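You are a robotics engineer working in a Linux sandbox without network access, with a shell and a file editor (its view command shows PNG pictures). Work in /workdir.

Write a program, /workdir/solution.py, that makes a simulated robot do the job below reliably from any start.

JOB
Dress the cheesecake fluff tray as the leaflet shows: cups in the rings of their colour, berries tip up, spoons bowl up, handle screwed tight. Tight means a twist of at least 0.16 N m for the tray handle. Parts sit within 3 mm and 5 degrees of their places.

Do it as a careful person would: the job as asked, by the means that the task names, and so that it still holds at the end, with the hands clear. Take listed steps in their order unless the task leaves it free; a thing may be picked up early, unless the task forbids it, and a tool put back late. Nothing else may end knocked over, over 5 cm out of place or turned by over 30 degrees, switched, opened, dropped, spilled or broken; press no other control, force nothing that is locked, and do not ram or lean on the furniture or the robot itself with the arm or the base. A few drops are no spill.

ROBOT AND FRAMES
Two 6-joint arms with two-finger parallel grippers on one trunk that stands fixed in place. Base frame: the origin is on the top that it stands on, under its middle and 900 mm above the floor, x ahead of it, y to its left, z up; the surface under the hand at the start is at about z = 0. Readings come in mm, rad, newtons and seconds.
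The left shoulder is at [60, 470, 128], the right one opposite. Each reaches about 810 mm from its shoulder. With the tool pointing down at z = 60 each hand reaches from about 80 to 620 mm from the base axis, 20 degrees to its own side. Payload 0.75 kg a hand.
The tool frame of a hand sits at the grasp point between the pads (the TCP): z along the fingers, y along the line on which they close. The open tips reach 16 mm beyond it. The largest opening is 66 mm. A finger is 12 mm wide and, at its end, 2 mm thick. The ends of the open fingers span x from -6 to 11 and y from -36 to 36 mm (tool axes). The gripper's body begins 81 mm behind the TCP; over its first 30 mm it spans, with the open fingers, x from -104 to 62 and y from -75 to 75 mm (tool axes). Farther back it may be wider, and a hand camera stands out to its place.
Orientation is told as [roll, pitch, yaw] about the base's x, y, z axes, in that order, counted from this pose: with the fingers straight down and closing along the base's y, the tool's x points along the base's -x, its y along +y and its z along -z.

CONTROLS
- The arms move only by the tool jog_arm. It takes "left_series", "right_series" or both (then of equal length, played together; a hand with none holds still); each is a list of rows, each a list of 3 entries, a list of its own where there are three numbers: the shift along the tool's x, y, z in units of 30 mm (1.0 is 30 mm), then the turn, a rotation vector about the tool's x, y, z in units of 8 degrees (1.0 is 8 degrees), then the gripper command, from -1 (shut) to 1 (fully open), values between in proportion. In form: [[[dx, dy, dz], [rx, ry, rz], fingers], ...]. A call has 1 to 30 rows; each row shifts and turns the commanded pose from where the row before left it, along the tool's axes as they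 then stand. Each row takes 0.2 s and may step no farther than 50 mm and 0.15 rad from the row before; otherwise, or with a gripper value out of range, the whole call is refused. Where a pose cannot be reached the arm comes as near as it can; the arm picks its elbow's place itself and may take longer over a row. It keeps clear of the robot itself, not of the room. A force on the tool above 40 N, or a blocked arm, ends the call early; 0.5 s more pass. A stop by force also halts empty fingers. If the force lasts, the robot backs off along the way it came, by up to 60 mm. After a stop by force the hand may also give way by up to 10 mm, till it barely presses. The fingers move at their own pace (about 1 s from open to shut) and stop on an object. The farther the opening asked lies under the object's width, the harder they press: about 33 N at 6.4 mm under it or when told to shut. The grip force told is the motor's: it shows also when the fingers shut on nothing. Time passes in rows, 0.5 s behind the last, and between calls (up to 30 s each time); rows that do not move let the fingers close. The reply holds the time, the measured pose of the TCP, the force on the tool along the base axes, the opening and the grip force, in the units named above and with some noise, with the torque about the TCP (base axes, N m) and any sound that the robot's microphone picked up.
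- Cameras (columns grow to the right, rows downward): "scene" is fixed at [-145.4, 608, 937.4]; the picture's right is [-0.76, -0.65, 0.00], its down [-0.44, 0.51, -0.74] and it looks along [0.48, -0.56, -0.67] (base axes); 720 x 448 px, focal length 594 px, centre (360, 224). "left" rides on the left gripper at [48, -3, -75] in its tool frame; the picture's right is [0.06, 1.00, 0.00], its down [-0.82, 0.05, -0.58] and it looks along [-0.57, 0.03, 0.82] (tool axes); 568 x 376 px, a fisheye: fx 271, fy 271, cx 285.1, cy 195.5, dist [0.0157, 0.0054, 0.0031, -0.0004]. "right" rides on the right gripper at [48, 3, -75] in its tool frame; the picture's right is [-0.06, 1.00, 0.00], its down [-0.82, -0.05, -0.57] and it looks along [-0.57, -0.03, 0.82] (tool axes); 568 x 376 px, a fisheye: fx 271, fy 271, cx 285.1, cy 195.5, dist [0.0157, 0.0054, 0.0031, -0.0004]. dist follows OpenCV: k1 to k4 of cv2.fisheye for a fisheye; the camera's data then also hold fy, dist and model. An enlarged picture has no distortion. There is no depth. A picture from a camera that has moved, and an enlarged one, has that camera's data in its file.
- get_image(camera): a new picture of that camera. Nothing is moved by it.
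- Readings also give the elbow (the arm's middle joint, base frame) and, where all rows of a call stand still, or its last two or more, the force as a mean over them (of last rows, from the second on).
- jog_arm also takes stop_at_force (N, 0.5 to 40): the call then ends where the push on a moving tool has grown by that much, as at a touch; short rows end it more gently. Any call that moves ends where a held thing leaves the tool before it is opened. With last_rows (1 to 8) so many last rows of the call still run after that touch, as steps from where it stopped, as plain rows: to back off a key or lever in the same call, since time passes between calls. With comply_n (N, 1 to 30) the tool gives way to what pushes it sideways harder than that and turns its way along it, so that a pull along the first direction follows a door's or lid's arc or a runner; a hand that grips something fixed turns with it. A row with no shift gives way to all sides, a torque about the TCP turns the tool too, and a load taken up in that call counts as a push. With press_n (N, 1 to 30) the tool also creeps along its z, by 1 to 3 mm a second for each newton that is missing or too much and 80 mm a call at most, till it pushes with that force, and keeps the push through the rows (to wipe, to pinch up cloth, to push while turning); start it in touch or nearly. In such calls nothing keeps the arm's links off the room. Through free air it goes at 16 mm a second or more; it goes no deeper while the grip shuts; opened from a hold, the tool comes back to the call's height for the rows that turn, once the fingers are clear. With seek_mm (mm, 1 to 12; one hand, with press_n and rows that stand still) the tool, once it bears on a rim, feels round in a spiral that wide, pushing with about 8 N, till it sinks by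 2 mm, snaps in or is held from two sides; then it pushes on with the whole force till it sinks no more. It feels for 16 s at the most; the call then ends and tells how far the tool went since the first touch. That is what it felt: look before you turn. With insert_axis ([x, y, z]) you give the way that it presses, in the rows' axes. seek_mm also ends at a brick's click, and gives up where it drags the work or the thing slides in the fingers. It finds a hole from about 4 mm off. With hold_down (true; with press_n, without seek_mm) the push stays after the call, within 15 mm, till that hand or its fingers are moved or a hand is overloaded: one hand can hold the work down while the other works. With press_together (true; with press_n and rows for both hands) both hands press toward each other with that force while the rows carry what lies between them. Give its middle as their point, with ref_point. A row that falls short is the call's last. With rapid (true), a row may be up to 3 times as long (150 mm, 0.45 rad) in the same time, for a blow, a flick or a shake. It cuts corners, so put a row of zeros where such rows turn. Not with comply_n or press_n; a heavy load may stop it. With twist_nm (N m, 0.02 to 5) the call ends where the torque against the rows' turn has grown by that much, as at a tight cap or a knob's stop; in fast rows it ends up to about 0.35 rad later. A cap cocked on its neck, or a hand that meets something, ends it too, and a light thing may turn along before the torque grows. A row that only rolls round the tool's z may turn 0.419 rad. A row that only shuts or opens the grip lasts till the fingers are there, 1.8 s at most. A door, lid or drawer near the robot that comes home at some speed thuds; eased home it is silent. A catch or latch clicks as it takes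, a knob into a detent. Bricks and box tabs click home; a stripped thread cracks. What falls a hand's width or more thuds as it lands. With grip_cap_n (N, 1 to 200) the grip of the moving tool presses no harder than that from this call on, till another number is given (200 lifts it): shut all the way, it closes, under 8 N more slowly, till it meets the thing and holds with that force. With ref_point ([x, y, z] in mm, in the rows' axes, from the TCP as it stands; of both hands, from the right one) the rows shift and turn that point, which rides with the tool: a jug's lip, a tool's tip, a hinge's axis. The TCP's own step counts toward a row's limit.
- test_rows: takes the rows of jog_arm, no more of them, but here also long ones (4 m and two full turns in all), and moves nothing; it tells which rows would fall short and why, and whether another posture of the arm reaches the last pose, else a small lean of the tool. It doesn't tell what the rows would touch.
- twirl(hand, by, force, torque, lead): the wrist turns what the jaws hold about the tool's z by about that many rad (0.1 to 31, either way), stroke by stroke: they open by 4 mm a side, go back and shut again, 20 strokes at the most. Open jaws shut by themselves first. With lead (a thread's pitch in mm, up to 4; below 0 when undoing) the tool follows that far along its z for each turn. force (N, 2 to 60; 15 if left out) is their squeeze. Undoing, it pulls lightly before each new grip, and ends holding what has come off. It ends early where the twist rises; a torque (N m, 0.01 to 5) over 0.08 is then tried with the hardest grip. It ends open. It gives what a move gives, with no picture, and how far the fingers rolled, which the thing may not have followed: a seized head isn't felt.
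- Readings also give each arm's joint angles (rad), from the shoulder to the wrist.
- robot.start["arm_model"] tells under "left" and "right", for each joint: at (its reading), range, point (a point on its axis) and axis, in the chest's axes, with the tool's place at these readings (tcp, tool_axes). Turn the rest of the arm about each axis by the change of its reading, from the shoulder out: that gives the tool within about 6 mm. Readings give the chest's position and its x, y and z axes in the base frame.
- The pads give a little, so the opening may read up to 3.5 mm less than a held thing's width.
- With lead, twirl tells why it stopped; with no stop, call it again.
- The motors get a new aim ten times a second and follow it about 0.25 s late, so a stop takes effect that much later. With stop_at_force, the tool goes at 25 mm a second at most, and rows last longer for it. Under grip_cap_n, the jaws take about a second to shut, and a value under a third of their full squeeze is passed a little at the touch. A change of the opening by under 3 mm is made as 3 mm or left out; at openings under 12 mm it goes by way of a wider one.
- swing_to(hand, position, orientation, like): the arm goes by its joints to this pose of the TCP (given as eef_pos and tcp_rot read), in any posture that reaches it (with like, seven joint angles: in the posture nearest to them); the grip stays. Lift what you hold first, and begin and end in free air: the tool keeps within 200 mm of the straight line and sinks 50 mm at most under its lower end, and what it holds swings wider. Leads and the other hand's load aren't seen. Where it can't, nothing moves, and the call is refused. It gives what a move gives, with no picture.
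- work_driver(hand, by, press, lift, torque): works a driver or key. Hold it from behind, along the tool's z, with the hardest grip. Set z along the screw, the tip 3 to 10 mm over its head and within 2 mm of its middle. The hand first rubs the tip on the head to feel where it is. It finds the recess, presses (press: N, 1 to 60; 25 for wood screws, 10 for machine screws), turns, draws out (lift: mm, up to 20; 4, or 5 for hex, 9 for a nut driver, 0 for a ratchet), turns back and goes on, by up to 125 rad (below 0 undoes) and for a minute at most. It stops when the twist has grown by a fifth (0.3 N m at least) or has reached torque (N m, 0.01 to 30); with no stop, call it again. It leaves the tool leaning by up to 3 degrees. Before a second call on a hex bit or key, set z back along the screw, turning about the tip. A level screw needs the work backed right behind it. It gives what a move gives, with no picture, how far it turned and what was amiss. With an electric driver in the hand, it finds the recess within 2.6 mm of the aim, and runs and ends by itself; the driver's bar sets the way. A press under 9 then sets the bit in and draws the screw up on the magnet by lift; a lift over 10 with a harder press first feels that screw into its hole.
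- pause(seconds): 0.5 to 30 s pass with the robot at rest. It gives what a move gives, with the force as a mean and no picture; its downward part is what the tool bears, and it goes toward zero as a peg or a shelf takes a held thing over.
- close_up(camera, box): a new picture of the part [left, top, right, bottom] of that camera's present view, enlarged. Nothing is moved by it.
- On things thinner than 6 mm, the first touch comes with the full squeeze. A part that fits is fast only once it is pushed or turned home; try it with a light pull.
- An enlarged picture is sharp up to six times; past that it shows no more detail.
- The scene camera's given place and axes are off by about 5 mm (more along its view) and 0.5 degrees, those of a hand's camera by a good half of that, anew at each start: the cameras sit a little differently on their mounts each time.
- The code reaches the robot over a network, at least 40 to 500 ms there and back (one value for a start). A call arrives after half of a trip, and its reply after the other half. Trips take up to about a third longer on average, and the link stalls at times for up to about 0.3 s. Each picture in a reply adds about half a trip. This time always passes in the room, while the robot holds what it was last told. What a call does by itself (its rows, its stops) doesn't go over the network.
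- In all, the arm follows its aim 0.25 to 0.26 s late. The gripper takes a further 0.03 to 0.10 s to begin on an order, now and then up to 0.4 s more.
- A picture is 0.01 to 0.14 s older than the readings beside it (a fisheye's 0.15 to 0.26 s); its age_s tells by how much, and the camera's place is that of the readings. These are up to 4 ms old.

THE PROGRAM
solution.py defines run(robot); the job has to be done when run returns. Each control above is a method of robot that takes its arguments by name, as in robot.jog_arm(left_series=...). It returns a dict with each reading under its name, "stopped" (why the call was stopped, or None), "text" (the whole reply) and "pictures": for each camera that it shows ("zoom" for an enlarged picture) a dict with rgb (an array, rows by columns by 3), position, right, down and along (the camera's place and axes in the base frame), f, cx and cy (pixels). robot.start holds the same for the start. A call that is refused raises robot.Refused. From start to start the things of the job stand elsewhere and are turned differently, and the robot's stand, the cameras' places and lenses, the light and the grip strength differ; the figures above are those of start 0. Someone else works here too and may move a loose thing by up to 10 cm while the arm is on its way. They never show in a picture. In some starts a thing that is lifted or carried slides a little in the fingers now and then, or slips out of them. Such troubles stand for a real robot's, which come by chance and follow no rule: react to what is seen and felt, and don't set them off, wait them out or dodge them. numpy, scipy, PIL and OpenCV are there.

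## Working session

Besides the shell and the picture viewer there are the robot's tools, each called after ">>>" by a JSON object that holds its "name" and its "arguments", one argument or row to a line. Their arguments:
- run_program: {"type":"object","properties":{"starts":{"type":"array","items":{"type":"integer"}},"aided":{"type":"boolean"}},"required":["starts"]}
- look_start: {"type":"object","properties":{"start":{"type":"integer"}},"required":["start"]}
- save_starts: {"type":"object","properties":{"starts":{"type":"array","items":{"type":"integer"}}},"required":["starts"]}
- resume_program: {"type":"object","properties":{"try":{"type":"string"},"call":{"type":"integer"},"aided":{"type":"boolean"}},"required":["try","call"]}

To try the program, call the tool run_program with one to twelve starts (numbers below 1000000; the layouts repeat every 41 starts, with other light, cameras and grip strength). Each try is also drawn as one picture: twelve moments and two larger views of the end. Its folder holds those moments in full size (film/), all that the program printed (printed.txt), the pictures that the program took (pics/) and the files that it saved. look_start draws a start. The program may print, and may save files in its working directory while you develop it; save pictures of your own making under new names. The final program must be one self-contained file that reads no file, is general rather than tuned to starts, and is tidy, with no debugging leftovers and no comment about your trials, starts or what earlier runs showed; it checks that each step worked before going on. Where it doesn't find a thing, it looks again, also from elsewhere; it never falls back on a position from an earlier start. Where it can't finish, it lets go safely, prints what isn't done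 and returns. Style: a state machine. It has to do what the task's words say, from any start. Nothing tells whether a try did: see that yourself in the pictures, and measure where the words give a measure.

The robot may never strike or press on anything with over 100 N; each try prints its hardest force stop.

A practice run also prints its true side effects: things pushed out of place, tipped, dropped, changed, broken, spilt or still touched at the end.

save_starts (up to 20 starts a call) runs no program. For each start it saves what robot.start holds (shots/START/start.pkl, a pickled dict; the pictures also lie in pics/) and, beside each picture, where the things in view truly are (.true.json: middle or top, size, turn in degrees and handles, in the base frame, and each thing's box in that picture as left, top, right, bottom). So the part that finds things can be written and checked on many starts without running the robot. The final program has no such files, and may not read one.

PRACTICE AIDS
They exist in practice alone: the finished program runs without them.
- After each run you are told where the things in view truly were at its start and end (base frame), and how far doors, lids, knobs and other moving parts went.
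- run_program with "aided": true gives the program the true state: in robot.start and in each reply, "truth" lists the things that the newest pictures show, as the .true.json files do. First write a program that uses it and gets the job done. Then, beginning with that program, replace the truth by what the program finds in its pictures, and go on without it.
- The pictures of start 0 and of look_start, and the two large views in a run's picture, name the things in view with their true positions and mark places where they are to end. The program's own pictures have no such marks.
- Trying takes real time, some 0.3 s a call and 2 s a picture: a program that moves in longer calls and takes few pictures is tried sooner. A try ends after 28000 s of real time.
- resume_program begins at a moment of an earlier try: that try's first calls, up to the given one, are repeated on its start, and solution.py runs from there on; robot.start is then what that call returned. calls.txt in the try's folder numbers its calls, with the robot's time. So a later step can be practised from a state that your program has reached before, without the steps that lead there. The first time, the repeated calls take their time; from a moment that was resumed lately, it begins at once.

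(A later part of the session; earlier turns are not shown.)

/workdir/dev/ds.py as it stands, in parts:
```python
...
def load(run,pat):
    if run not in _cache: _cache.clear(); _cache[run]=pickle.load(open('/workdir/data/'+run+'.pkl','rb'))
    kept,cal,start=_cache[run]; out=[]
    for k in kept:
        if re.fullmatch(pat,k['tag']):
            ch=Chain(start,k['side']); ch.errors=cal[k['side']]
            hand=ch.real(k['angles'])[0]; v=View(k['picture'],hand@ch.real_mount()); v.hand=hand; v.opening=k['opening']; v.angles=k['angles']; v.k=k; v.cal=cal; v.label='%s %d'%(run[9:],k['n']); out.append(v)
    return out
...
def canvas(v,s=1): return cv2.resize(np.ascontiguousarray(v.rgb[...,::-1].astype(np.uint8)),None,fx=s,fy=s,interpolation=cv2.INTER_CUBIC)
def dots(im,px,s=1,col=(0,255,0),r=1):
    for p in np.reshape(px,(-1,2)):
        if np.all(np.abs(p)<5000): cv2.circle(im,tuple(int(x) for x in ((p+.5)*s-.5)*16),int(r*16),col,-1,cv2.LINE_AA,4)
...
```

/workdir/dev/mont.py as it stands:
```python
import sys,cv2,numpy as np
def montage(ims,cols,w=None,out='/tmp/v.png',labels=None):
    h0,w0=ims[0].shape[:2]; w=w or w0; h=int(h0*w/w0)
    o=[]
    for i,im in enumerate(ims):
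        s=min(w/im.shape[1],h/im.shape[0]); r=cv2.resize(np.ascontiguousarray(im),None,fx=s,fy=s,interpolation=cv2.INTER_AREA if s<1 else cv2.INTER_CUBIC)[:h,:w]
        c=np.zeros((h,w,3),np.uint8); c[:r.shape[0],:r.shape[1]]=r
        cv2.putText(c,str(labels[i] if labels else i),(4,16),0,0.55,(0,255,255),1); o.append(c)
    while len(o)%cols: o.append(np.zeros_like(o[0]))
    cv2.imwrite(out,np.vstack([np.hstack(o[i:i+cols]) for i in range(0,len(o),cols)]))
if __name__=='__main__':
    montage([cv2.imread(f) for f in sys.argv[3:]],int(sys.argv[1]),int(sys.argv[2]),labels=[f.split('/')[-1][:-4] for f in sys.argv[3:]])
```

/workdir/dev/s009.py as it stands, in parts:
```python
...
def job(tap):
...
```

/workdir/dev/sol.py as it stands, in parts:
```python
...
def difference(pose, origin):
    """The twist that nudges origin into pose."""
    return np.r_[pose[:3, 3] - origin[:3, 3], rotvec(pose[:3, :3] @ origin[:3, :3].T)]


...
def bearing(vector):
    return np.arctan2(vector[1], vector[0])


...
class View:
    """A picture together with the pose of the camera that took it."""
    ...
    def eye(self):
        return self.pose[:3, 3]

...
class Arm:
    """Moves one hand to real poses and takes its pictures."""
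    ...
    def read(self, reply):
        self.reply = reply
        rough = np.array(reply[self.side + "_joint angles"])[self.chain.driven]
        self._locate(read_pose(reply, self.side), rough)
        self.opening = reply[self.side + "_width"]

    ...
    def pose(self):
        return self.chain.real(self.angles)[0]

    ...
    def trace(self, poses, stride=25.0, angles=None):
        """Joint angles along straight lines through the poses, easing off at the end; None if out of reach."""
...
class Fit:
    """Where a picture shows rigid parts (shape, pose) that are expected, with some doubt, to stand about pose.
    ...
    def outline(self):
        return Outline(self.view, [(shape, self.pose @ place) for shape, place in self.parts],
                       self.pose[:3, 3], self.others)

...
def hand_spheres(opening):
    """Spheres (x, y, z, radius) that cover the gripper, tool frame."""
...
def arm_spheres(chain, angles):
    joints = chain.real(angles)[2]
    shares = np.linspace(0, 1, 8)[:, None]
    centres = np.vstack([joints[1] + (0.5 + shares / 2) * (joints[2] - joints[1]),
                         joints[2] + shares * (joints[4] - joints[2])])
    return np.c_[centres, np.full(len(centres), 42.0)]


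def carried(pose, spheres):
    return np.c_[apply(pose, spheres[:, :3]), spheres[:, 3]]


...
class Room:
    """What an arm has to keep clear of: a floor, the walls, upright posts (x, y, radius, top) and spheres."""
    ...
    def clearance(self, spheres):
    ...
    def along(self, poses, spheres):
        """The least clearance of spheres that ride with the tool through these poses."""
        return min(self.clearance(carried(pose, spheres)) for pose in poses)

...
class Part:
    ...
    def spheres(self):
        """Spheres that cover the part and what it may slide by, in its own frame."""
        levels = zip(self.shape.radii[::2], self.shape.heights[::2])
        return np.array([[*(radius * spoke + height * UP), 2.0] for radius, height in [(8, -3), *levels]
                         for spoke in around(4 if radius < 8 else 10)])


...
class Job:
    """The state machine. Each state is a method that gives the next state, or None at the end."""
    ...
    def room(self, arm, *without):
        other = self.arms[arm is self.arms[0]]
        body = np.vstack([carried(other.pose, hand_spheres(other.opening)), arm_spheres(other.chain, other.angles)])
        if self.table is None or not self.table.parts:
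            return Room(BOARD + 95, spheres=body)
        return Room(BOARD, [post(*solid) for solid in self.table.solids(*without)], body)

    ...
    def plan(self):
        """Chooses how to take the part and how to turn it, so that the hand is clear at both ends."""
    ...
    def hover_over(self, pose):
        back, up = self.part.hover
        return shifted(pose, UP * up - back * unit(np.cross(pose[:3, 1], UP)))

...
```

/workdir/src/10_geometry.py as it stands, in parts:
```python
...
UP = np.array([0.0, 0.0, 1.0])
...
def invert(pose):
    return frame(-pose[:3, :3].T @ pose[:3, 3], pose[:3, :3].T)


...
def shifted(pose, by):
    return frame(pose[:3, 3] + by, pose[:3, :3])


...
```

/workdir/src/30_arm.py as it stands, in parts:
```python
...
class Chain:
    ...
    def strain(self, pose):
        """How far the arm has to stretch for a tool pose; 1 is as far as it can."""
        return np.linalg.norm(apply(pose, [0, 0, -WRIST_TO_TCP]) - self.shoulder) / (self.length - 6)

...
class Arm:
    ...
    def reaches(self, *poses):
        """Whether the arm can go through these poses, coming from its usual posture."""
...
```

```bash
cd /workdir && ls -la --time-style=full-iso runs/021_start0 && ls runs/021_start0/pics | wc -l && ls -la --time-style=full-iso runs/021_start0/pics | awk '{print $7,$9}' | grep png | sed -n '1p;10p;20p;40p;60p;80p;100p;140p;180p;$p' ; cat runs/021_start0/notes.txt | cut -c1-200 | tail -n +331 | grep -v "believed\|cpu" ; head -5 runs/021_start0/calls.txt
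```

```text
total 154464
drwxr-xr-x  4 agent agent      4096 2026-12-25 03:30:43.566650624 +0000 .
drwxr-xr-x 32 agent agent      4096 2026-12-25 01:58:37.242448642 +0000 ..
-rw-r--r--  1 agent agent     12912 1970-01-01 00:00:00.000000000 +0000 calls.txt
drwxr-xr-x  2 agent agent      4096 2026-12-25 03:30:43.370650617 +0000 film
-rw-r--r--  1 agent agent   1856841 1970-01-01 00:00:00.000000000 +0000 film.png
-rw-r--r--  1 agent agent 156157205 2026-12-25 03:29:58.146648964 +0000 log.pkl
-rw-r--r--  1 agent agent     19948 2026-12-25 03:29:58.156285164 +0000 notes.txt
drwxr-xr-x  2 agent agent     12288 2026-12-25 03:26:08.655746413 +0000 pics
-rw-r--r--  1 agent agent      1545 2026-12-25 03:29:58.050648961 +0000 printed.txt
-rw-r--r--  1 agent agent     85427 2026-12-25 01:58:37.248474052 +0000 solution.py
344
00:00:00.000000000 000_left.png
00:00:00.000000000 018_right.png
00:00:00.000000000 044_left.png
00:00:00.000000000 122_zoom.png
00:00:00.000000000 207_zoom.png
00:00:00.000000000 322_zoom.png
00:00:00.000000000 385_zoom.png
00:00:00.000000000 511_zoom.png
00:00:00.000000000 595_zoom.png
411    fit 1 0.47/0.70 [ 0.3  0.7 -1.6  0.1  0.  -0. ]
411    fit 1 0.51/0.68 [ 1.1  1.9 -2.5  0.2 -0.1  0. ]
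411    fit 9 0.51/0.07 [ 2.9  4.1 -2.6  0.   0.2  0.3]
411 lower berry 
414 >> In lower: the berry does not go into its seat.
414 recover berry 
416 search berry [259.6  33.1 135.6]
418 search berry [259.6  33.1 135.6]
420 search berry [259.6  33.1 135.6]
422 search berry [259.6  33.1 135.6]
424 search berry [259.6  33.1 135.6]
426 approach berry [ 340.1 -276.9   63.9]
428    fit 1 0.52/1.00 [-1.7  0.7  1.2  0.8 -0.   0. ]
428 grip berry 
432    width 25.3 4.6 tilt 38.11
432 carry berry 
432 >> In carry: no clear way for the right hand.
432 recover berry 
434 search berry [ 338.1 -276.8   85.5]
440 approach berry [ 340.1 -277.5   63.9]
442    fit 1 0.51/1.00 [-1.2  0.3  0.2  0.8 -0.1  0. ]
442 grip berry 
447    width 25.6 3.8 tilt 37.74
447 carry berry 
447 >> In carry: no clear way for the right hand.
447 recover berry 
449 search berry [ 338.3 -277.5   84.4]
455 approach berry [ 339.8 -278.    63.9]
457    fit 1 0.54/1.00 [-1.7  0.2  0.6  0.6 -0.1 -0. ]
457 grip berry 
462    width 25.0 5.7 tilt 37.93
462 carry berry 
462 >> In carry: no clear way for the right hand.
462 recover berry 
464 search berry [ 336.4 -277.3   83.8]
470 approach berry [ 339.2 -278.2   63.9]
472    fit 1 0.49/1.00 [ 1.3  1.1 -0.4  0.4 -0.2  0. ]
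472 >> The berry is not where it was.
472 search berry [ 339.2 -278.2   63.9]
478 approach berry [ 339.  -277.9   63.9]
480    fit 1 0.48/1.00 [ 1.   0.9 -0.1  0.4 -0.2 -0. ]
480 >> The berry is not where it was.
480 search berry [ 339.  -277.9   63.9]
486 approach berry [ 339.2 -278.3   63.9]
488    fit 1 0.49/1.00 [ 1.9  1.1 -0.7  0.5 -0.2 -0. ]
488 >> The berry is not where it was.
488 approach berry [ 340.6 -214.4   63.9]
490    fit 1 0.49/1.00 [-1.5 -2.6  1.8 -0.2 -0.  -0. ]
490 >> The berry is not where it was.
490 search berry [ 340.6 -214.4   63.9]
496 approach berry [ 340.7 -214.2   63.8]
498    fit 1 0.50/1.00 [-1.7 -2.9  1.6 -0.2 -0.   0. ]
498 >> The berry is not where it was.
498 search berry [ 340.7 -214.2   63.8]
504 approach berry [ 340.5 -214.3   63.9]
506    fit 1 0.49/1.00 [-1.2 -2.6  1.9 -0.2  0.   0. ]
506 >> The berry is not where it was.
506 search berry [ 340.5 -214.3   63.9]
512 approach berry [ 340.7 -214.2   63.8]
514    fit 1 0.50/1.00 [-1.3 -2.4  1.7 -0.2 -0.   0. ]
514 >> The berry is not where it was.
514 search berry [ 340.7 -214.2   63.8]
520 approach berry [ 340.7 -214.3   63.9]
522    fit 1 0.50/1.00 [-1.3 -2.3  1.8 -0.2  0.  -0. ]
522 grip berry 
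525    width 23.4 4.9 tilt 37.67
525 carry berry 
527    fit 1 0.51/0.73 [-1.   0.5 -1.5  0.   0.   0. ]
527    fit 10 0.61/0.06 [-1.3  1.1  1.5 -0.6 -0.5 -0.4]
527 lower berry 
533    miss [-0.2  0.3  0.3 -0.4  0.1 -0.4] [1.3, 0.9, 3.5]
533 release berry 
535 check berry 
536    fit 10 0.53/0.10 [-0.6 -0.6  0.9 -0.1  0.  -0.2]
536    fit 1 0.45/0.54 [-0.8  2.5  0.1 -0.5 -0.1  0. ]
536 >> The berry does not sit right (2.8 mm, 0.6 degrees off).
536 search berry [392.  -51.8 133.6]
538 approach handle [ 214.3 -356.9   64. ]
541    fit 1 0.74/1.00 [ 0.1  0.   0.3  0.1 -0.1 -0. ]
541 grip handle 
548    width 28.5 32.3 tilt 26.09
548 carry handle 
550    fit 1 0.73/0.90 [ 0.1 -0.1 -0.5  0.1 -0.7 -0. ]
550    fit 13 0.52/0.25 [-0.6  0.5  0.1 -0.3 -0.3 -0.1]
550 lower handle 
556    miss [ 0.7 -0.8  1.7 -0.6 -0.4  0.1] [4.7, 9.4, 2.4]
556 release handle 
557 screw handle 
631 finish spoon 
632 >> Not done: cocoa cup, berry, berry, berry, berry, berry.
1 2.1 s jog_arm
2 4.4 s jog_arm
3 4.5 s get_image
4 7.1 s jog_arm
5 7.2 s get_image
```

```bash
cd /workdir && for d in runs/*; do s=$(stat -c %Y $d/solution.py 2>/dev/null); e=$(stat -c %Y $d/printed.txt 2>/dev/null); f=$(stat -c %Y $d/film); n=$(wc -l < $d/calls.txt); t=$(tail -1 $d/calls.txt | awk '{print $2}'); p=$(ls $d/pics | grep -c png); echo "$d real $((e-s)) film $((f-e)) calls $n robot_t $t pics $p"; done; nproc; uptime; ps aux --sort=-%cpu | head -5
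```

```text
runs/002_start1 real 0 film 0 calls  robot_t  pics 3
runs/004_start0 real 9 film 7 calls 9 robot_t 3.9 pics 10
runs/005_start0 real 9 film 9 calls 13 robot_t 3.8 pics 14
runs/006_start0 real 1 film 139 calls 106 robot_t 148.1 pics 37
runs/006_start2 real 1 film 138 calls 106 robot_t 150.8 pics 37
runs/007_start0 real 48 film 8 calls 64 robot_t 73.8 pics 7
runs/008_start0 real 0 film 122 calls 92 robot_t 129.6 pics 46
runs/009_start0 real 290 film 22 calls 192 robot_t 230.2 pics 68
runs/010_start0 real 71 film 19 calls 66 robot_t 89.7 pics 0
runs/011_start0 real 397 film 17 calls 266 robot_t 365.1 pics 114
runs/012_start0 real 549 film 26 calls 398 robot_t 543.8 pics 63
runs/013_start0 real 198 film 30 calls 425 robot_t 588.5 pics 11
runs/014_start0 real 31 film 43 calls 410 robot_t 583.2 pics 4
runs/015_start0 real 67 film 37 calls 424 robot_t 600.7 pics 8
runs/016_start0 real 46 film 37 calls 420 robot_t 598.1 pics 1
runs/017_start0 real 365 film 58 calls 573 robot_t 960.1 pics 16
runs/018_start0 real 565 film 42 calls 645 robot_t 1058.8 pics 3
runs/019_start2 real 262 film 454 calls 421 robot_t 603.6 pics 153
runs/019_start4 real 109 film 643 calls 430 robot_t 622.1 pics 158
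runs/019_start8 real 95 film 744 calls 423 robot_t 699.2 pics 158
runs/019_start9 real 87 film 649 calls 421 robot_t 582.7 pics 158
runs/020_start1 real 178 film 12 calls 76 robot_t 136.8 pics 23
runs/020_start10 real 251 film 499 calls 273 robot_t 550.6 pics 25
runs/020_start11 real 610 film 38 calls 256 robot_t 544.0 pics 22
runs/020_start3 real 626 film 85 calls 284 robot_t 579.3 pics 26
runs/020_start4 real 551 film 108 calls 260 robot_t 530.3 pics 26
runs/020_start5 real 196 film 18 calls 74 robot_t 147.9 pics 23
runs/020_start6 real 104 film 625 calls 283 robot_t 556.1 pics 24
runs/020_start7 real 683 film 31 calls 269 robot_t 572.0 pics 21
runs/021_start0 real 5481 film 45 calls 632 robot_t 1491.1 pics 172
2
 03:31:20 up  4:21,  0 users,  load average: 0.00, 0.06, 0.27
USER       PID %CPU %MEM    VSZ   RSS TTY      STAT START   TIME COMMAND
agent     4452  5.2  0.0   6000  3264 ?        S    03:31   0:00 bash /dev/fd/3
root         1  0.3  0.3  65356 13352 ?        S<Ll Dec24   0:54 /process_api --firecracker-init --addr 0.0.0.0:2024 --max-ws-buffer-size 32768 --block-local-connections --log-vsock-port 5002 --control-vsock-port 5001 --listen-vsock-port 2024 --tcp-readiness-only --auth-required
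root      2678  0.3  0.0      0     0 ?        I    00:47   0:32 [kdamond.0]stat: cannot statx 'runs/002_start1/film': No such file or directory
bash: runs/002_start1/calls.txt: No such file or directory
tail: cannot open 'runs/002_start1/calls.txt' for reading: No such file or directory
ls: cannot access 'runs/010_start0/pics': No such file or directory
```

```bash
cd /workdir && sed -n 3p runs/021_start0/notes.txt; cat dev/ds.py dev/ft.py dev/py.sh dev/rz.py; cat runs/021_start0/calls.txt | awk '{print $1,$2,$4}' | sed -n '50,90p' | tr '\n' ';'; env | grep -i thread
```

```text
55    tray [324.2 -13.2  82. ] ['cocoa', 'vanilla', 'strawberry', 'cocoa', 'vanilla', 'strawberry'] [('cup', 'cocoa', [243.0, 308.0], 0), ('cup', 'strawberry', [338.0, 307.0], 0), ('cup', 'vanilla', [433.0, 307.0], 0), ('cup', 'cocoa', [434.0, 201.0], 0), ('cup', 'vanilla', [242.0, 206.0], 0), ('cup', 'strawberry', [337.0, 204.0], 0), ('berry', None, [279.0, -213.0], 0), ('berry', None, [278.0, -275.0], 0), ('berry', None, [340.0, -339.0], 0), ('berry', None, [340.0, -277.0], 0), ('berry', None, [277.0, -337.0], 0), ('berry', None, [341.0, -214.0], 0), ('handle', None, [214.0, -357.0], 0), ('spoon', None, [432.0, -268.0], -4), ('spoon', None, [431.0, -336.0], -3), ('spoon', None, [430.0, -371.0], 0), ('spoon', None, [431.0, -302.0], -3), ('spoon', None, [432.0, -234.0], -5), ('spoon', None, [432.0, -199.0], -7)]
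import sys,pickle,re,time,numpy as np,cv2
sys.path.insert(0,'/workdir/dev'); from sol import *
from mont import montage
np.set_printoptions(precision=1,suppress=True,linewidth=200)
_cache={}
def load(run,pat):
    if run not in _cache: _cache.clear(); _cache[run]=pickle.load(open('/workdir/data/'+run+'.pkl','rb'))
    kept,cal,start=_cache[run]; out=[]
    for k in kept:
        if re.fullmatch(pat,k['tag']):
            ch=Chain(start,k['side']); ch.errors=cal[k['side']]
            hand=ch.real(k['angles'])[0]; v=View(k['picture'],hand@ch.real_mount()); v.hand=hand; v.opening=k['opening']; v.angles=k['angles']; v.k=k; v.cal=cal; v.label='%s %d'%(run[9:],k['n']); out.append(v)
    return out
def true(v,name,p):
    T=[t for t in v.k['truth'] if name in t['name']]
    return min(T,key=lambda t:np.linalg.norm(np.array(t['centre'])-p)) if T else None
def canvas(v,s=1): return cv2.resize(np.ascontiguousarray(v.rgb[...,::-1].astype(np.uint8)),None,fx=s,fy=s,interpolation=cv2.INTER_CUBIC)
def dots(im,px,s=1,col=(0,255,0),r=1):
    for p in np.reshape(px,(-1,2)):
        if np.all(np.abs(p)<5000): cv2.circle(im,tuple(int(x) for x in ((p+.5)*s-.5)*16),int(r*16),col,-1,cv2.LINE_AA,4)
def crop(im,px,s=1,m=20):
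    px=np.reshape(px,(-1,2))*s; lo=np.maximum(px.min(0)-m*s,0).astype(int); hi=(px.max(0)+m*s).astype(int); return im[lo[1]:hi[1],lo[0]:hi[0]]
from ds import *
def draw(v,fit,s=2,m=25,start=None):
    o=fit.outline(); im=canvas(v,s)
    if len(o.points)<3: return im
    off,st=o.nearest_edges(1.5*fit.grain); good=(st>.5)&(np.abs(off)<1.3*fit.grain)
    dots(im,o.pixels[good],s,(0,255,0),1); dots(im,o.pixels[~good],s,(255,0,255),1)
    return crop(im,o.pixels,s,m)
#!/bin/bash
# py.sh script : run with dev on the path, library rebuilt
cd /workdir; cat src/[0-9]*.py > dev/sol.py; PYTHONPATH=/workdir/dev:$PYTHONPATH exec python3 "$@"
from ft import *
def rzmap(items,rs,zs,red=False):
    """items: (view, pose). returns maps for silhouettes, near arcs, side arcs, far arcs"""
    M=np.zeros((4,len(zs),len(rs))); C=np.zeros_like(M)+1e-9
    R,Z=np.meshgrid(rs,zs)
    for v,pose in items:
        e=apply(invert(pose),v.eye); a=bearing(e); d=np.hypot(*e[:2]); F=edge_field(v,red)
        def add(k,th,tang):
            p=np.stack([R*np.cos(th),R*np.sin(th),Z],-1); P=apply(pose,p); px=v.project(P); t=unit(v.project(apply(pose,p+.1*tang))-px)
            x,y=t[...,1],-t[...,0]; f=v.colours(px,F); ok=v.contains(px)&~behind_fingers(v,P.reshape(-1,3)).reshape(R.shape)
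            r=np.abs(f[...,0]*x+f[...,1]*y) if red else f[...,0]*(x*x-y*y)+f[...,1]*2*x*y
            M[k]+=r*ok; C[k]+=ok
        for s in (-1,1):
            add(0,a+s*np.arccos(np.clip(R/d,-1,1)),UP)
            for k,ths in ((1,(8,24,40)),(2,(70,90,110)),(3,(140,156,172))):
                for th in ths: th=a+s*np.radians(th)+0*R; add(k,th,heading(th+np.pi/2))
    return M/C
def show(M,rs,zs,s=10,out='/tmp/v.png'):
    ims=[]
    for m in M:
        k=s*(rs[1]-rs[0]); im=cv2.applyColorMap(cv2.resize(np.clip(m[::-1]*255/0.9,0,255).astype(np.uint8),None,fx=k,fy=s*(zs[1]-zs[0]),interpolation=cv2.INTER_CUBIC),cv2.COLORMAP_INFERNO)
        for r in range(int(np.ceil(rs[0]/2)*2),int(rs[-1])+1,2): x=int((r-rs[0])*s+k/2); cv2.line(im,(x,0),(x,6),(255,255,255)); cv2.line(im,(x,im.shape[0]-6),(x,im.shape[0]),(255,255,255)); (r%4==0) and cv2.putText(im,str(r),(x-8,20),0,.4,(255,255,255))
        for z in range(int(np.ceil(zs[0]/5)*5),int(zs[-1])+1,5): y=int((zs[-1]-z)*s+s*(zs[1]-zs[0])/2); cv2.line(im,(0,y),(6,y),(255,255,255)); cv2.putText(im,str(z),(8,y+4),0,.4,(255,255,255))
        ims.append(im)
    cv2.imwrite(out,np.hstack(ims))
50 81.3 get_image;51 103.5 jog_arm;52 105.5 jog_arm;53 105.7 close_up;54 108.2 jog_arm;55 108.3 close_up;56 115.7 jog_arm;57 119.4 jog_arm;58 119.4 get_image;59 122.2 jog_arm;60 123.2 jog_arm;61 124.2 jog_arm;62 125.2 jog_arm;63 126.6 jog_arm;64 128.2 jog_arm;65 136.2 jog_arm;66 136.2 get_image;67 137.8 jog_arm;68 138.9 jog_arm;69 140.5 jog_arm;70 141.9 jog_arm;71 144.3 jog_arm;72 144.4 get_image;73 149.9 jog_arm;74 150.0 get_image;75 152.6 jog_arm;76 154.0 jog_arm;77 155.6 jog_arm;78 165.9 jog_arm;79 166.0 get_image;80 167.8 jog_arm;81 168.8 jog_arm;82 169.8 jog_arm;83 171.5 jog_arm;84 172.9 jog_arm;85 175.3 jog_arm;86 175.4 get_image;87 206.6 jog_arm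;88 208.0 jog_arm;89 212.2 jog_arm;90 212.3 close_up;
```

```bash
cd /workdir && cat > dev/trace.py <<'EOF'


# ---- development only: tracing
import pickle as _pickle, traceback as _tb, time as _time, io as _io
np.set_printoptions(precision=1, suppress=True, linewidth=220)
LOG = []; NOTES = []; SNAPS = []; T0 = _time.time()
class Tap:
    def __init__(s, robot): s.robot = robot; s.Refused = robot.Refused; s.start = s.strip('start', {}, robot.start, _time.time())
    def strip(s, name, k, r, t):
        r = dict(r)
        if name not in ('get_image', 'close_up', 'start'): r['pictures'] = {}
        LOG.append(dict(name=name, args=k, reply=r, t0=t - T0, t1=_time.time() - T0, cpu=_time.process_time())); r = dict(r); r.pop('truth', None); return r
    def __getattr__(s, name):
        def call(**k): t = _time.time(); return s.strip(name, k, getattr(s.robot, name)(**k), t)
        return call
def note(*a):
    NOTES.append((len(LOG) - 1, ' '.join(str(np.round(x, 2)) if isinstance(x, (float, np.floating)) else str(x) for x in a)))
    with open('notes.txt', 'a') as f: f.write('%d %s\n' % NOTES[-1])
_print = print
def print(*a): note('>>', *a); _print('[%d]' % (len(LOG) - 1), *a)
def truth_near(name, p):
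    for e in reversed(LOG):
        if e['name'] in ('get_image', 'close_up'):
            T = [t for t in e['reply'].get('truth') or [] if t['name'].endswith(name)]
            t = min(T, key=lambda t: np.linalg.norm(t['centre'] - p)) if T else None
            return t if t and np.linalg.norm(t['centre'] - p) < 25 else None
FITS = []; _init = Fit.__init__
def _fit(s, view, parts, pose, doubt, others=()):
    _init(s, view, parts, pose, doubt, others)
    if STATE[0] not in ('survey', 'search'):
        o = s.outline(); FITS.append(dict(n=view.n, state=STATE[0], pixels=o.pixels, score=s.score))
        note('   fit', len(parts), '%.2f/%.2f' % (s.score, s.shown), difference(s.pose, pose) * [1, 1, 1, 57, 57, 57])
Fit.__init__ = _fit; STATE = ['']
_view = Arm._view
def _v(s, picture):
    v = _view(s, picture); v.n = len(LOG) - 1; LOG[-1]['view'] = dict(pose=v.pose, hand=v.hand, opening=v.opening, state=STATE[0], side=s.side, angles=v.angles); return v
Arm._view = _v
class _Snap(_pickle.Pickler):
    def persistent_id(s, o):
        if isinstance(o, Tap): return ('robot',)
        if isinstance(o, View): return ('view', getattr(o, 'n', None))
        if isinstance(o, (Shape, type)):
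            for k, v in globals().items():
                if v is o and not k.startswith('_'): return ('global', k)
        if isinstance(o, dict) and 'pictures' in o: return ('reply', {k: v for k, v in o.items() if k != 'pictures'})
    def reducer_override(s, o):
        if type(o).__module__ == __name__ and not isinstance(o, type): return object.__new__, (type(o),), o.__dict__
        return NotImplemented
def _snap(job, name):
    f = _io.BytesIO(); _Snap(f).dump(job); SNAPS.append((len(LOG) - 1, name, f.getvalue()))
def _wrap(name):
    f = getattr(Job, name)
    def g(job):
        STATE[0] = name; p = job.part; _snap(job, name); t = _time.process_time()
        note(name, p.name if p else '', p.pose[:3, 3] if p and name in ('approach', 'search') else '', '@%d' % (_time.time() - T0) if name in ('approach', 'finish', 'screw') else '')
        r = f(job); p = job.part; dt = _time.process_time() - t
        if dt > 4: note('   cpu', dt)
        if name == 'survey': note('   tray', job.table.tray[:3, 3], [s.flavour for s in job.table.seats[:6]], ' '.join('%s%s(%d,%d,%d)' % (q.name[:2], (q.flavour or '')[:1].upper(), *q.pose[:2, 3], np.degrees(bearing(q.pose[:3, 0]))) for q in job.table.parts))
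        if name in ('grip',): note('   width', p.arm.opening, p.arm.reply[p.arm.side + '_grip_force'], 'tilt', np.degrees(np.arccos(-p.arm.pose[2, 2])))
        if name == 'lower' and job.held is not None: d = difference(p.arm.pose @ job.held, job.goal); note('   miss', d * [1, 1, 1, 57, 57, 57], p.arm.reply[p.arm.side + '_contact_force'])
        if name in ('check', 'search', 'approach'):
            t = truth_near(p.name, p.middle); note('   believed', p.middle, 'true', t and (t['centre'], t['yaw'], t['tilt']))
        return r
    g.__name__ = name; setattr(Job, name, g)
for _n in 'survey approach grip carry lower release check screw search recover finish inspect put_back stand_up locate_tray'.split():
    if hasattr(Job, _n): _wrap(_n)
def epilogue(job, tap):
    pass
def run(robot):
    tap = Tap(robot); job = Job(tap)
    try: job.run(); epilogue(job, tap)
    except BaseException: print(_tb.format_exc()[-1500:])
    _pickle.dump((LOG, FITS, SNAPS), open('log.pkl', 'wb'))
    W = {}
    for e in LOG: W.setdefault(e['name'], []).append(e['t1'] - e['t0'])
    print('wall %d cpu %d' % (_time.time() - T0, _time.process_time()), {k: (len(v), round(sum(v))) for k, v in W.items()})
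EOF
cat > dev/replay0.py <<'EOF'
# replays run 021 with its own code + the new trace to get snapshots
import sys,pickle,types,os,cProfile,pstats
run=sys.argv[1]; upto=int(sys.argv[2])
src=open('/workdir/runs/%s/solution.py'%run).read().split('# ---- development only')[0]+open('/workdir/dev/trace.py').read()
L=pickle.load(open('/workdir/runs/%s/log.pkl'%run,'rb'))[0]
class Stop(BaseException): pass
class R:
    class Refused(Exception): pass
    start=L[0]['reply']; i=0
    def __getattr__(s,name):
        def call(**k):
            R.i+=1
            if R.i>upto: raise Stop()
            assert L[R.i]['name']==name,(R.i,name,L[R.i]['name'])
            return L[R.i]['reply']
        return call
os.makedirs('/tmp/rp',exist_ok=True); os.chdir('/tmp/rp')
m=types.ModuleType('sol'); sys.modules['sol']=m; exec(compile(src,'sol.py','exec'),m.__dict__)
p=cProfile.Profile(); p.enable(); m.run(R()); p.disable()
pstats.Stats(p).sort_stats('cumtime').print_stats(45)
EOF
rm -rf /tmp/rp; time python3 dev/replay0.py 021_start0 87 2>&1 | cut -c1-150 | grep -v "^$" | head -80
```

```text
Still running in the background as job /tmp/bash_jobs.1000/3d863a6788ab (pid 4883).
```

```bash
top -b -n 2 -d 2 | tail -15 | head -12; ps -eo pid,pcpu,pmem,rss,etime,time,nlwp,cmd | grep replay0 | head; free -m; cat /tmp/rp/notes.txt | tail -5
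```

```text
 4298 root      20   0       0      0      0 I   0.0   0.0   0:00.06 kworker/1+
 4299 root      20   0       0      0      0 I   0.0   0.0   0:00.00 kworker/u+
 4309 root      20   0       0      0      0 I   0.0   0.0   0:00.00 kworker/0+
 4882 agent     20   0    6260   3488   1960 S   0.0   0.1   0:00.00 bash
 4883 agent     20   0    6000   3132   1864 S   0.0   0.1   0:00.00 bash
 4889 agent     20   0    7696   3364   2984 S   0.0   0.1   0:00.00 cut
 4890 agent     20   0    4320   2656   2308 S   0.0   0.1   0:00.00 grep
 4891 agent     20   0    7696   3284   2896 S   0.0   0.1   0:00.00 head
 4902 root      20   0       0      0      0 I   0.0   0.0   0:00.00 kworker/0+
 4907 agent     20   0    6260   3488   1960 S   0.0   0.1   0:00.00 bash
 4908 agent     20   0    6000   3000   1732 S   0.0   0.1   0:00.00 bash
 4910 agent     20   0    8452   5756   3484 R   0.0   0.1   0:00.00 top
 4914  0.0  0.0  2656       00:00 00:00:00    1 grep replay0
               total        used        free      shared  buff/cache   available
Mem:            3984         661        3341          13         207        3323
Swap:              0           0           0
85 check cup  
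86    fit 8 0.55/0.32 [ 0.3  0.6 -0.3  0.  -0.1 -0. ]
86    fit 1 0.58/0.90 [ 1.8 -2.  -0.4  0.5 -0.8  0. ]
86    believed [394.7 -56.3 105.9] true ([395.0, -51.0, 107.0], -130.0, 0)
86 approach cup [242.7 307.8  63.9] @64
```

```bash
cd /workdir && kill -- -$(cat /tmp/bash_jobs.1000/3d863a6788ab/pid); python3 - <<'EOF'
s=open('dev/replay0.py').read()
s=s.replace("p=cProfile","""import re
bad={int(x) for x in re.findall(r'\\[(\\d+)\\] In \\w+: no clear way',open('/workdir/runs/%s/printed.txt'%run).read())}
_r=m.Room.route
def route(*a):
    if R.i in bad and m.STATE[0] in ('approach','carry'): return None
    return _r(*a)
m.Room.route=route
p=cProfile""")
open('dev/replay0.py','w').write(s)
EOF
rm -rf /tmp/rp; time timeout 560 python3 dev/replay0.py 021_start0 560 2>&1 | cut -c1-150 | grep -v "^$" | tail -52
```

```text
                 ^^^^^^^^^^^^
Stop
[560] wall 267 cpu 305 {'start': (1, 0), 'jog_arm': (391, 0), 'get_image': (39, 0), 'close_up': (130, 0)}
         54461365 function calls (54457443 primitive calls) in 267.865 seconds
   Ordered by: cumulative time
   List reduced from 631 to 45 due to restriction <45>
   ncalls  tottime  percall  cumtime  percall filename:lineno(function)
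        1    0.001    0.001  267.865  267.865 sol.py:1747(run)
        1    0.001    0.001  267.698  267.698 sol.py:1271(run)
      181    0.008    0.000  267.679    1.479 sol.py:1731(g)
   115604    0.190    0.000  171.107    0.001 {built-in method builtins.min}
    42840    0.120    0.000  169.816    0.004 sol.py:985(along)
    93774    0.218    0.000  169.561    0.002 sol.py:987(<genexpr>)
    52817   70.840    0.001  166.896    0.003 sol.py:972(clearance)
      197    0.007    0.000  158.069    0.802 sol.py:1291(try_go)
      165    0.007    0.000  147.821    0.896 /workdir/dev/replay0.py:22(route)
      159    0.512    0.003  147.813    0.930 sol.py:989(route)
       70    0.001    0.000  139.356    1.991 sol.py:1302(go)
     4625    0.072    0.000  138.996    0.030 sol.py:998(passable)
     4738    0.025    0.000  135.705    0.029 {built-in method builtins.all}
    42903    0.083    0.000  135.689    0.003 sol.py:1000(<genexpr>)
    38278    0.466    0.000  135.606    0.004 sol.py:994(clear)
  2604200  102.507    0.000  102.507    0.000 {method 'reduce' of 'numpy.ufunc' objects}
       20    0.002    0.000   94.977    4.749 sol.py:1521(carry)
       45    0.007    0.000   91.306    2.029 sol.py:1485(approach)
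       58    0.029    0.000   86.210    1.486 sol.py:1002(gates)
       38    0.006    0.000   50.282    1.323 sol.py:1220(find_standing)
       30    0.001    0.000   37.046    1.235 sol.py:1642(search)
       45    0.025    0.001   36.797    0.818 sol.py:1457(plan)
      180    0.119    0.001   36.267    0.201 sol.py:1030(postures)
        1    0.000    0.000   35.200   35.200 sol.py:1326(survey)
      421    0.005    0.000   34.227    0.081 sol.py:1706(_fit)
      421    0.020    0.000   33.497    0.080 sol.py:830(__init__)
       42    0.568    0.014   31.156    0.742 sol.py:895(scan)
    11645    0.467    0.000   30.011    0.003 sol.py:794(response)
        4    0.001    0.000   29.514    7.378 sol.py:1392(take_stock)
    12019    3.682    0.000   28.635    0.002 sol.py:764(__init__)
      371    2.420    0.007   25.545    0.069 sol.py:845(_search)
    47987    5.182    0.000   19.384    0.000 sol.py:158(contains)
      119    0.006    0.000   18.466    0.155 sol.py:881(observe)
      188    0.004    0.000   18.323    0.097 sol.py:1009(works)
       31    0.003    0.000   15.330    0.495 sol.py:1315(watch)
      751    0.052    0.000   12.996    0.017 sol.py:438(trace)
    69499    3.243    0.000   11.502    0.000 sol.py:266(nominal)
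     6517    0.116    0.000   10.892    0.002 sol.py:298(solve)
    23270    0.274    0.000   10.759    0.000 sol.py:280(real)
   354731    3.883    0.000    9.642    0.000 sol.py:809(in_the_way)
       32    0.001    0.000    9.369    0.293 sol.py:1203(sight_tray)
      334    0.029    0.000    8.954    0.027 sol.py:495(move)
real	4m28.879s
user	5m4.163s
sys	0m1.183s
```

```bash
cd /workdir && cp /tmp/rp/log.pkl runs/021_start0/log2.pkl && cat > dev/snap.py <<'EOF'
import sys,pickle,io,os,time,numpy as np,cv2
sys.path.insert(0,'/workdir/dev'); import sol; from sol import *
from mont import montage
from ds import canvas,dots,crop
from ft import draw
np.set_printoptions(precision=1,suppress=True,linewidth=200)
class Run:
    def __init__(s,name):
        import glob; d=glob.glob('/workdir/runs/'+name+'*')[0]; f=d+'/log2.pkl' if os.path.exists(d+'/log2.pkl') else d+'/log.pkl'
        s.log,s.fits,s.snaps=pickle.load(open(f,'rb')); s.name=name
    def view(s,n):
        e=s.log[n]; pic=list(e['reply']['pictures'].values())[0]; v=View(pic,e['view']['pose']); v.__dict__.update(e['view']); v.n=n; v.truth=e['reply'].get('truth'); v.label='%s %d'%(s.name,n); return v
    def job(s,n,state=None):
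        n,name,data=[x for x in s.snaps if x[0]==n and state in (None,x[1])][-1]
        class Rb:
            class Refused(Exception): pass
            start=s.log[0]['reply']; i=n
            def __getattr__(r,name):
                def call(**k):
                    Rb.i+=1
                    while name in('get_image','close_up') and s.log[Rb.i]['name'] not in ('get_image','close_up'): Rb.i+=1
                    if name not in('get_image','close_up') and s.log[Rb.i]['name'] in ('get_image','close_up'):
                        Rb.i-=1
                    return s.log[Rb.i]['reply']
                return call
        rb=Rb()
        class U(pickle.Unpickler):
            def persistent_load(u,p):
                if p[0]=='robot': return rb
                if p[0]=='view': return s.view(p[1]) if p[1] is not None else View(s.log[0]['reply']['pictures']['left'],np.eye(4))
                if p[0]=='global': return getattr(sol,p[1])
                return p[1]
        return U(io.BytesIO(data)).load()
    def states(s,name): return [n for n,x,_ in s.snaps if x==name]
    def shown(s,n,scale=1.5,cropit=True):
        v=s.view(n); im=canvas(v,scale); P=[]
        for f,c in zip([f for f in s.fits if f['n']==n],[(0,255,0),(255,0,255),(255,255,0),(0,128,255)]*9): dots(im,f['pixels'],scale,c,.8); P.append(f['pixels'])
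        cv2.putText(im,str(n),(5,15),0,.5,(0,255,255)); return im
EOF
cat dev/mont.py; cat > /tmp/a.py <<'EOF'
from snap import *
r=Run('021')
for n,st in ((86,'approach'),(361,'approach'),(432,'carry')):
    j=r.job(n,st); part=j.part; arm=part.arm
    if st=='approach':
        j.grasp,j.goal=j.plan(); goal=j.hover_over(part.pose@j.grasp); sph=hand_spheres(arm.opening); room=j.room(arm)
    else:
        goal=shifted(j.goal,UP*part.over)@invert(j.held); sph=np.vstack([hand_spheres(arm.opening),carried(j.held,part.spheres())]); room=j.room(arm,part)
    def d(p): return p[:3,3],np.degrees([bearing(np.cross(p[:3,1],UP)),np.arccos(-p[2,2])]),room.along([p],sph),arm.chain.strain(p)
    print(n,'start',d(arm.pose),'goal',d(goal),arm.reaches(goal),np.degrees(arm.angles),len(sph),len(room.spheres),len(room.posts))
    for rise in (0,40,90):
        p=arm.trace([shifted(arm.pose,UP*rise),shifted(goal,UP*rise),goal]); print(rise,p is not None and (np.degrees(p[-1]),min(room.clearance(arm_spheres(arm.chain,a)) for a in p)))
print(np.degrees(arm.chain.limits))
EOF
dev/py.sh /tmp/a.py
```

```text
import sys,cv2,numpy as np
def montage(ims,cols,w=None,out='/tmp/v.png',labels=None):
    h0,w0=ims[0].shape[:2]; w=w or w0; h=int(h0*w/w0)
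    o=[]
    for i,im in enumerate(ims):
        s=min(w/im.shape[1],h/im.shape[0]); r=cv2.resize(np.ascontiguousarray(im),None,fx=s,fy=s,interpolation=cv2.INTER_AREA if s<1 else cv2.INTER_CUBIC)[:h,:w]
        c=np.zeros((h,w,3),np.uint8); c[:r.shape[0],:r.shape[1]]=r
        cv2.putText(c,str(labels[i] if labels else i),(4,16),0,0.55,(0,255,255),1); o.append(c)
    while len(o)%cols: o.append(np.zeros_like(o[0]))
    cv2.imwrite(out,np.vstack([np.hstack(o[i:i+cols]) for i in range(0,len(o),cols)]))
if __name__=='__main__':
    montage([cv2.imread(f) for f in sys.argv[3:]],int(sys.argv[1]),int(sys.argv[2]),labels=[f.split('/')[-1][:-4] for f in sys.argv[3:]])
86 start (array([386.9, -34.4, 184.8]), array([-70.1,  33.3]), 29.79487120665341, np.float64(0.9114824308572942)) goal (array([224.3, 323.2, 176.8]), array([-40.,  33.]), 30.675231723532622, np.float64(0.40893215170249797)) True [ 54.8  29.5  61.9   6.9  58.8 -22.1] 292 308 39
0 (array([ 44.5, -48.2, 143.2,  -6.2,  53.8,   2. ]), -2.0014232921329267)
40 (array([ 44.5, -48.2, 143.2,  -6.2,  53.8,   2. ]), -2.7129236226044213)
90 (array([ 44.5, -48.2, 143.2,  -6.2,  53.8,   2. ]), -2.7291942471154016)
361 start (array([ 254. , -267.3,  117.1]), array([-19.8,  37.9]), 14.593688038938906, np.float64(0.492279983692018)) goal (array([ 320.6, -354.9,  116.9]), array([40., 38.]), -1.642465858631546, np.float64(0.3741505174721845)) True [ 72.9 -11.1 132.6 -42.   64.8 113.4] 292 308 39
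0 (array([ 13.1, -28.8, 147.4,  33.8,  29.7, -51.6]), 28.984641026354623)
40 (array([ 13.1, -28.8, 147.4,  33.8,  29.7, -51.6]), 41.78394199614172)
90 (array([ 13.1, -28.8, 147.4,  33.8,  29.7, -51.6]), 31.821774662868734)
432 start (array([ 333.1, -277.4,  112. ]), array([ 9.5, 38.1]), 15.257873304349005, np.float64(0.4491348794698804)) goal (array([252.6,  24.4, 187.1]), array([49.5, 38.4]), -13.381513592463193, np.float64(0.7802993295338864)) True [ 49.4 -15.4 138.1 -44.3  32.5  72.6] 380 308 38
0 (array([ 75.1,  12.3,  89.7, -21.8,  42.8,  36.9]), 35.16030989279072)
40 (array([ 75.1,  12.3,  89.7, -21.8,  42.8,  36.9]), 52.23342829995207)
90 (array([ 75.1,  12.3,  89.7, -21.8,  42.8,  36.9]), 54.446657385748196)
[[-175.  175.]
 [-104.   70.]
 [   2.  178.]
 [-175.  175.]
 [-105.  126.]
 [-175.  175.]]
```

```bash
cd /workdir && cat > /tmp/a.py <<'EOF'
from snap import *
r=Run('021')
ns=[305,311,318,321,405,411,428,490,527,536,183,214]
montage([r.shown(n,1) for n in ns],4,400,labels=ns)
print([r.view(n).rgb.shape for n in ns])
EOF
dev/py.sh /tmp/a.py
```

```text
[(568, 568, 3), (568, 568, 3), (568, 568, 3), (568, 568, 3), (568, 568, 3), (568, 568, 3), (568, 568, 3), (568, 568, 3), (568, 568, 3), (568, 568, 3), (568, 568, 3), (568, 568, 3)]
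```

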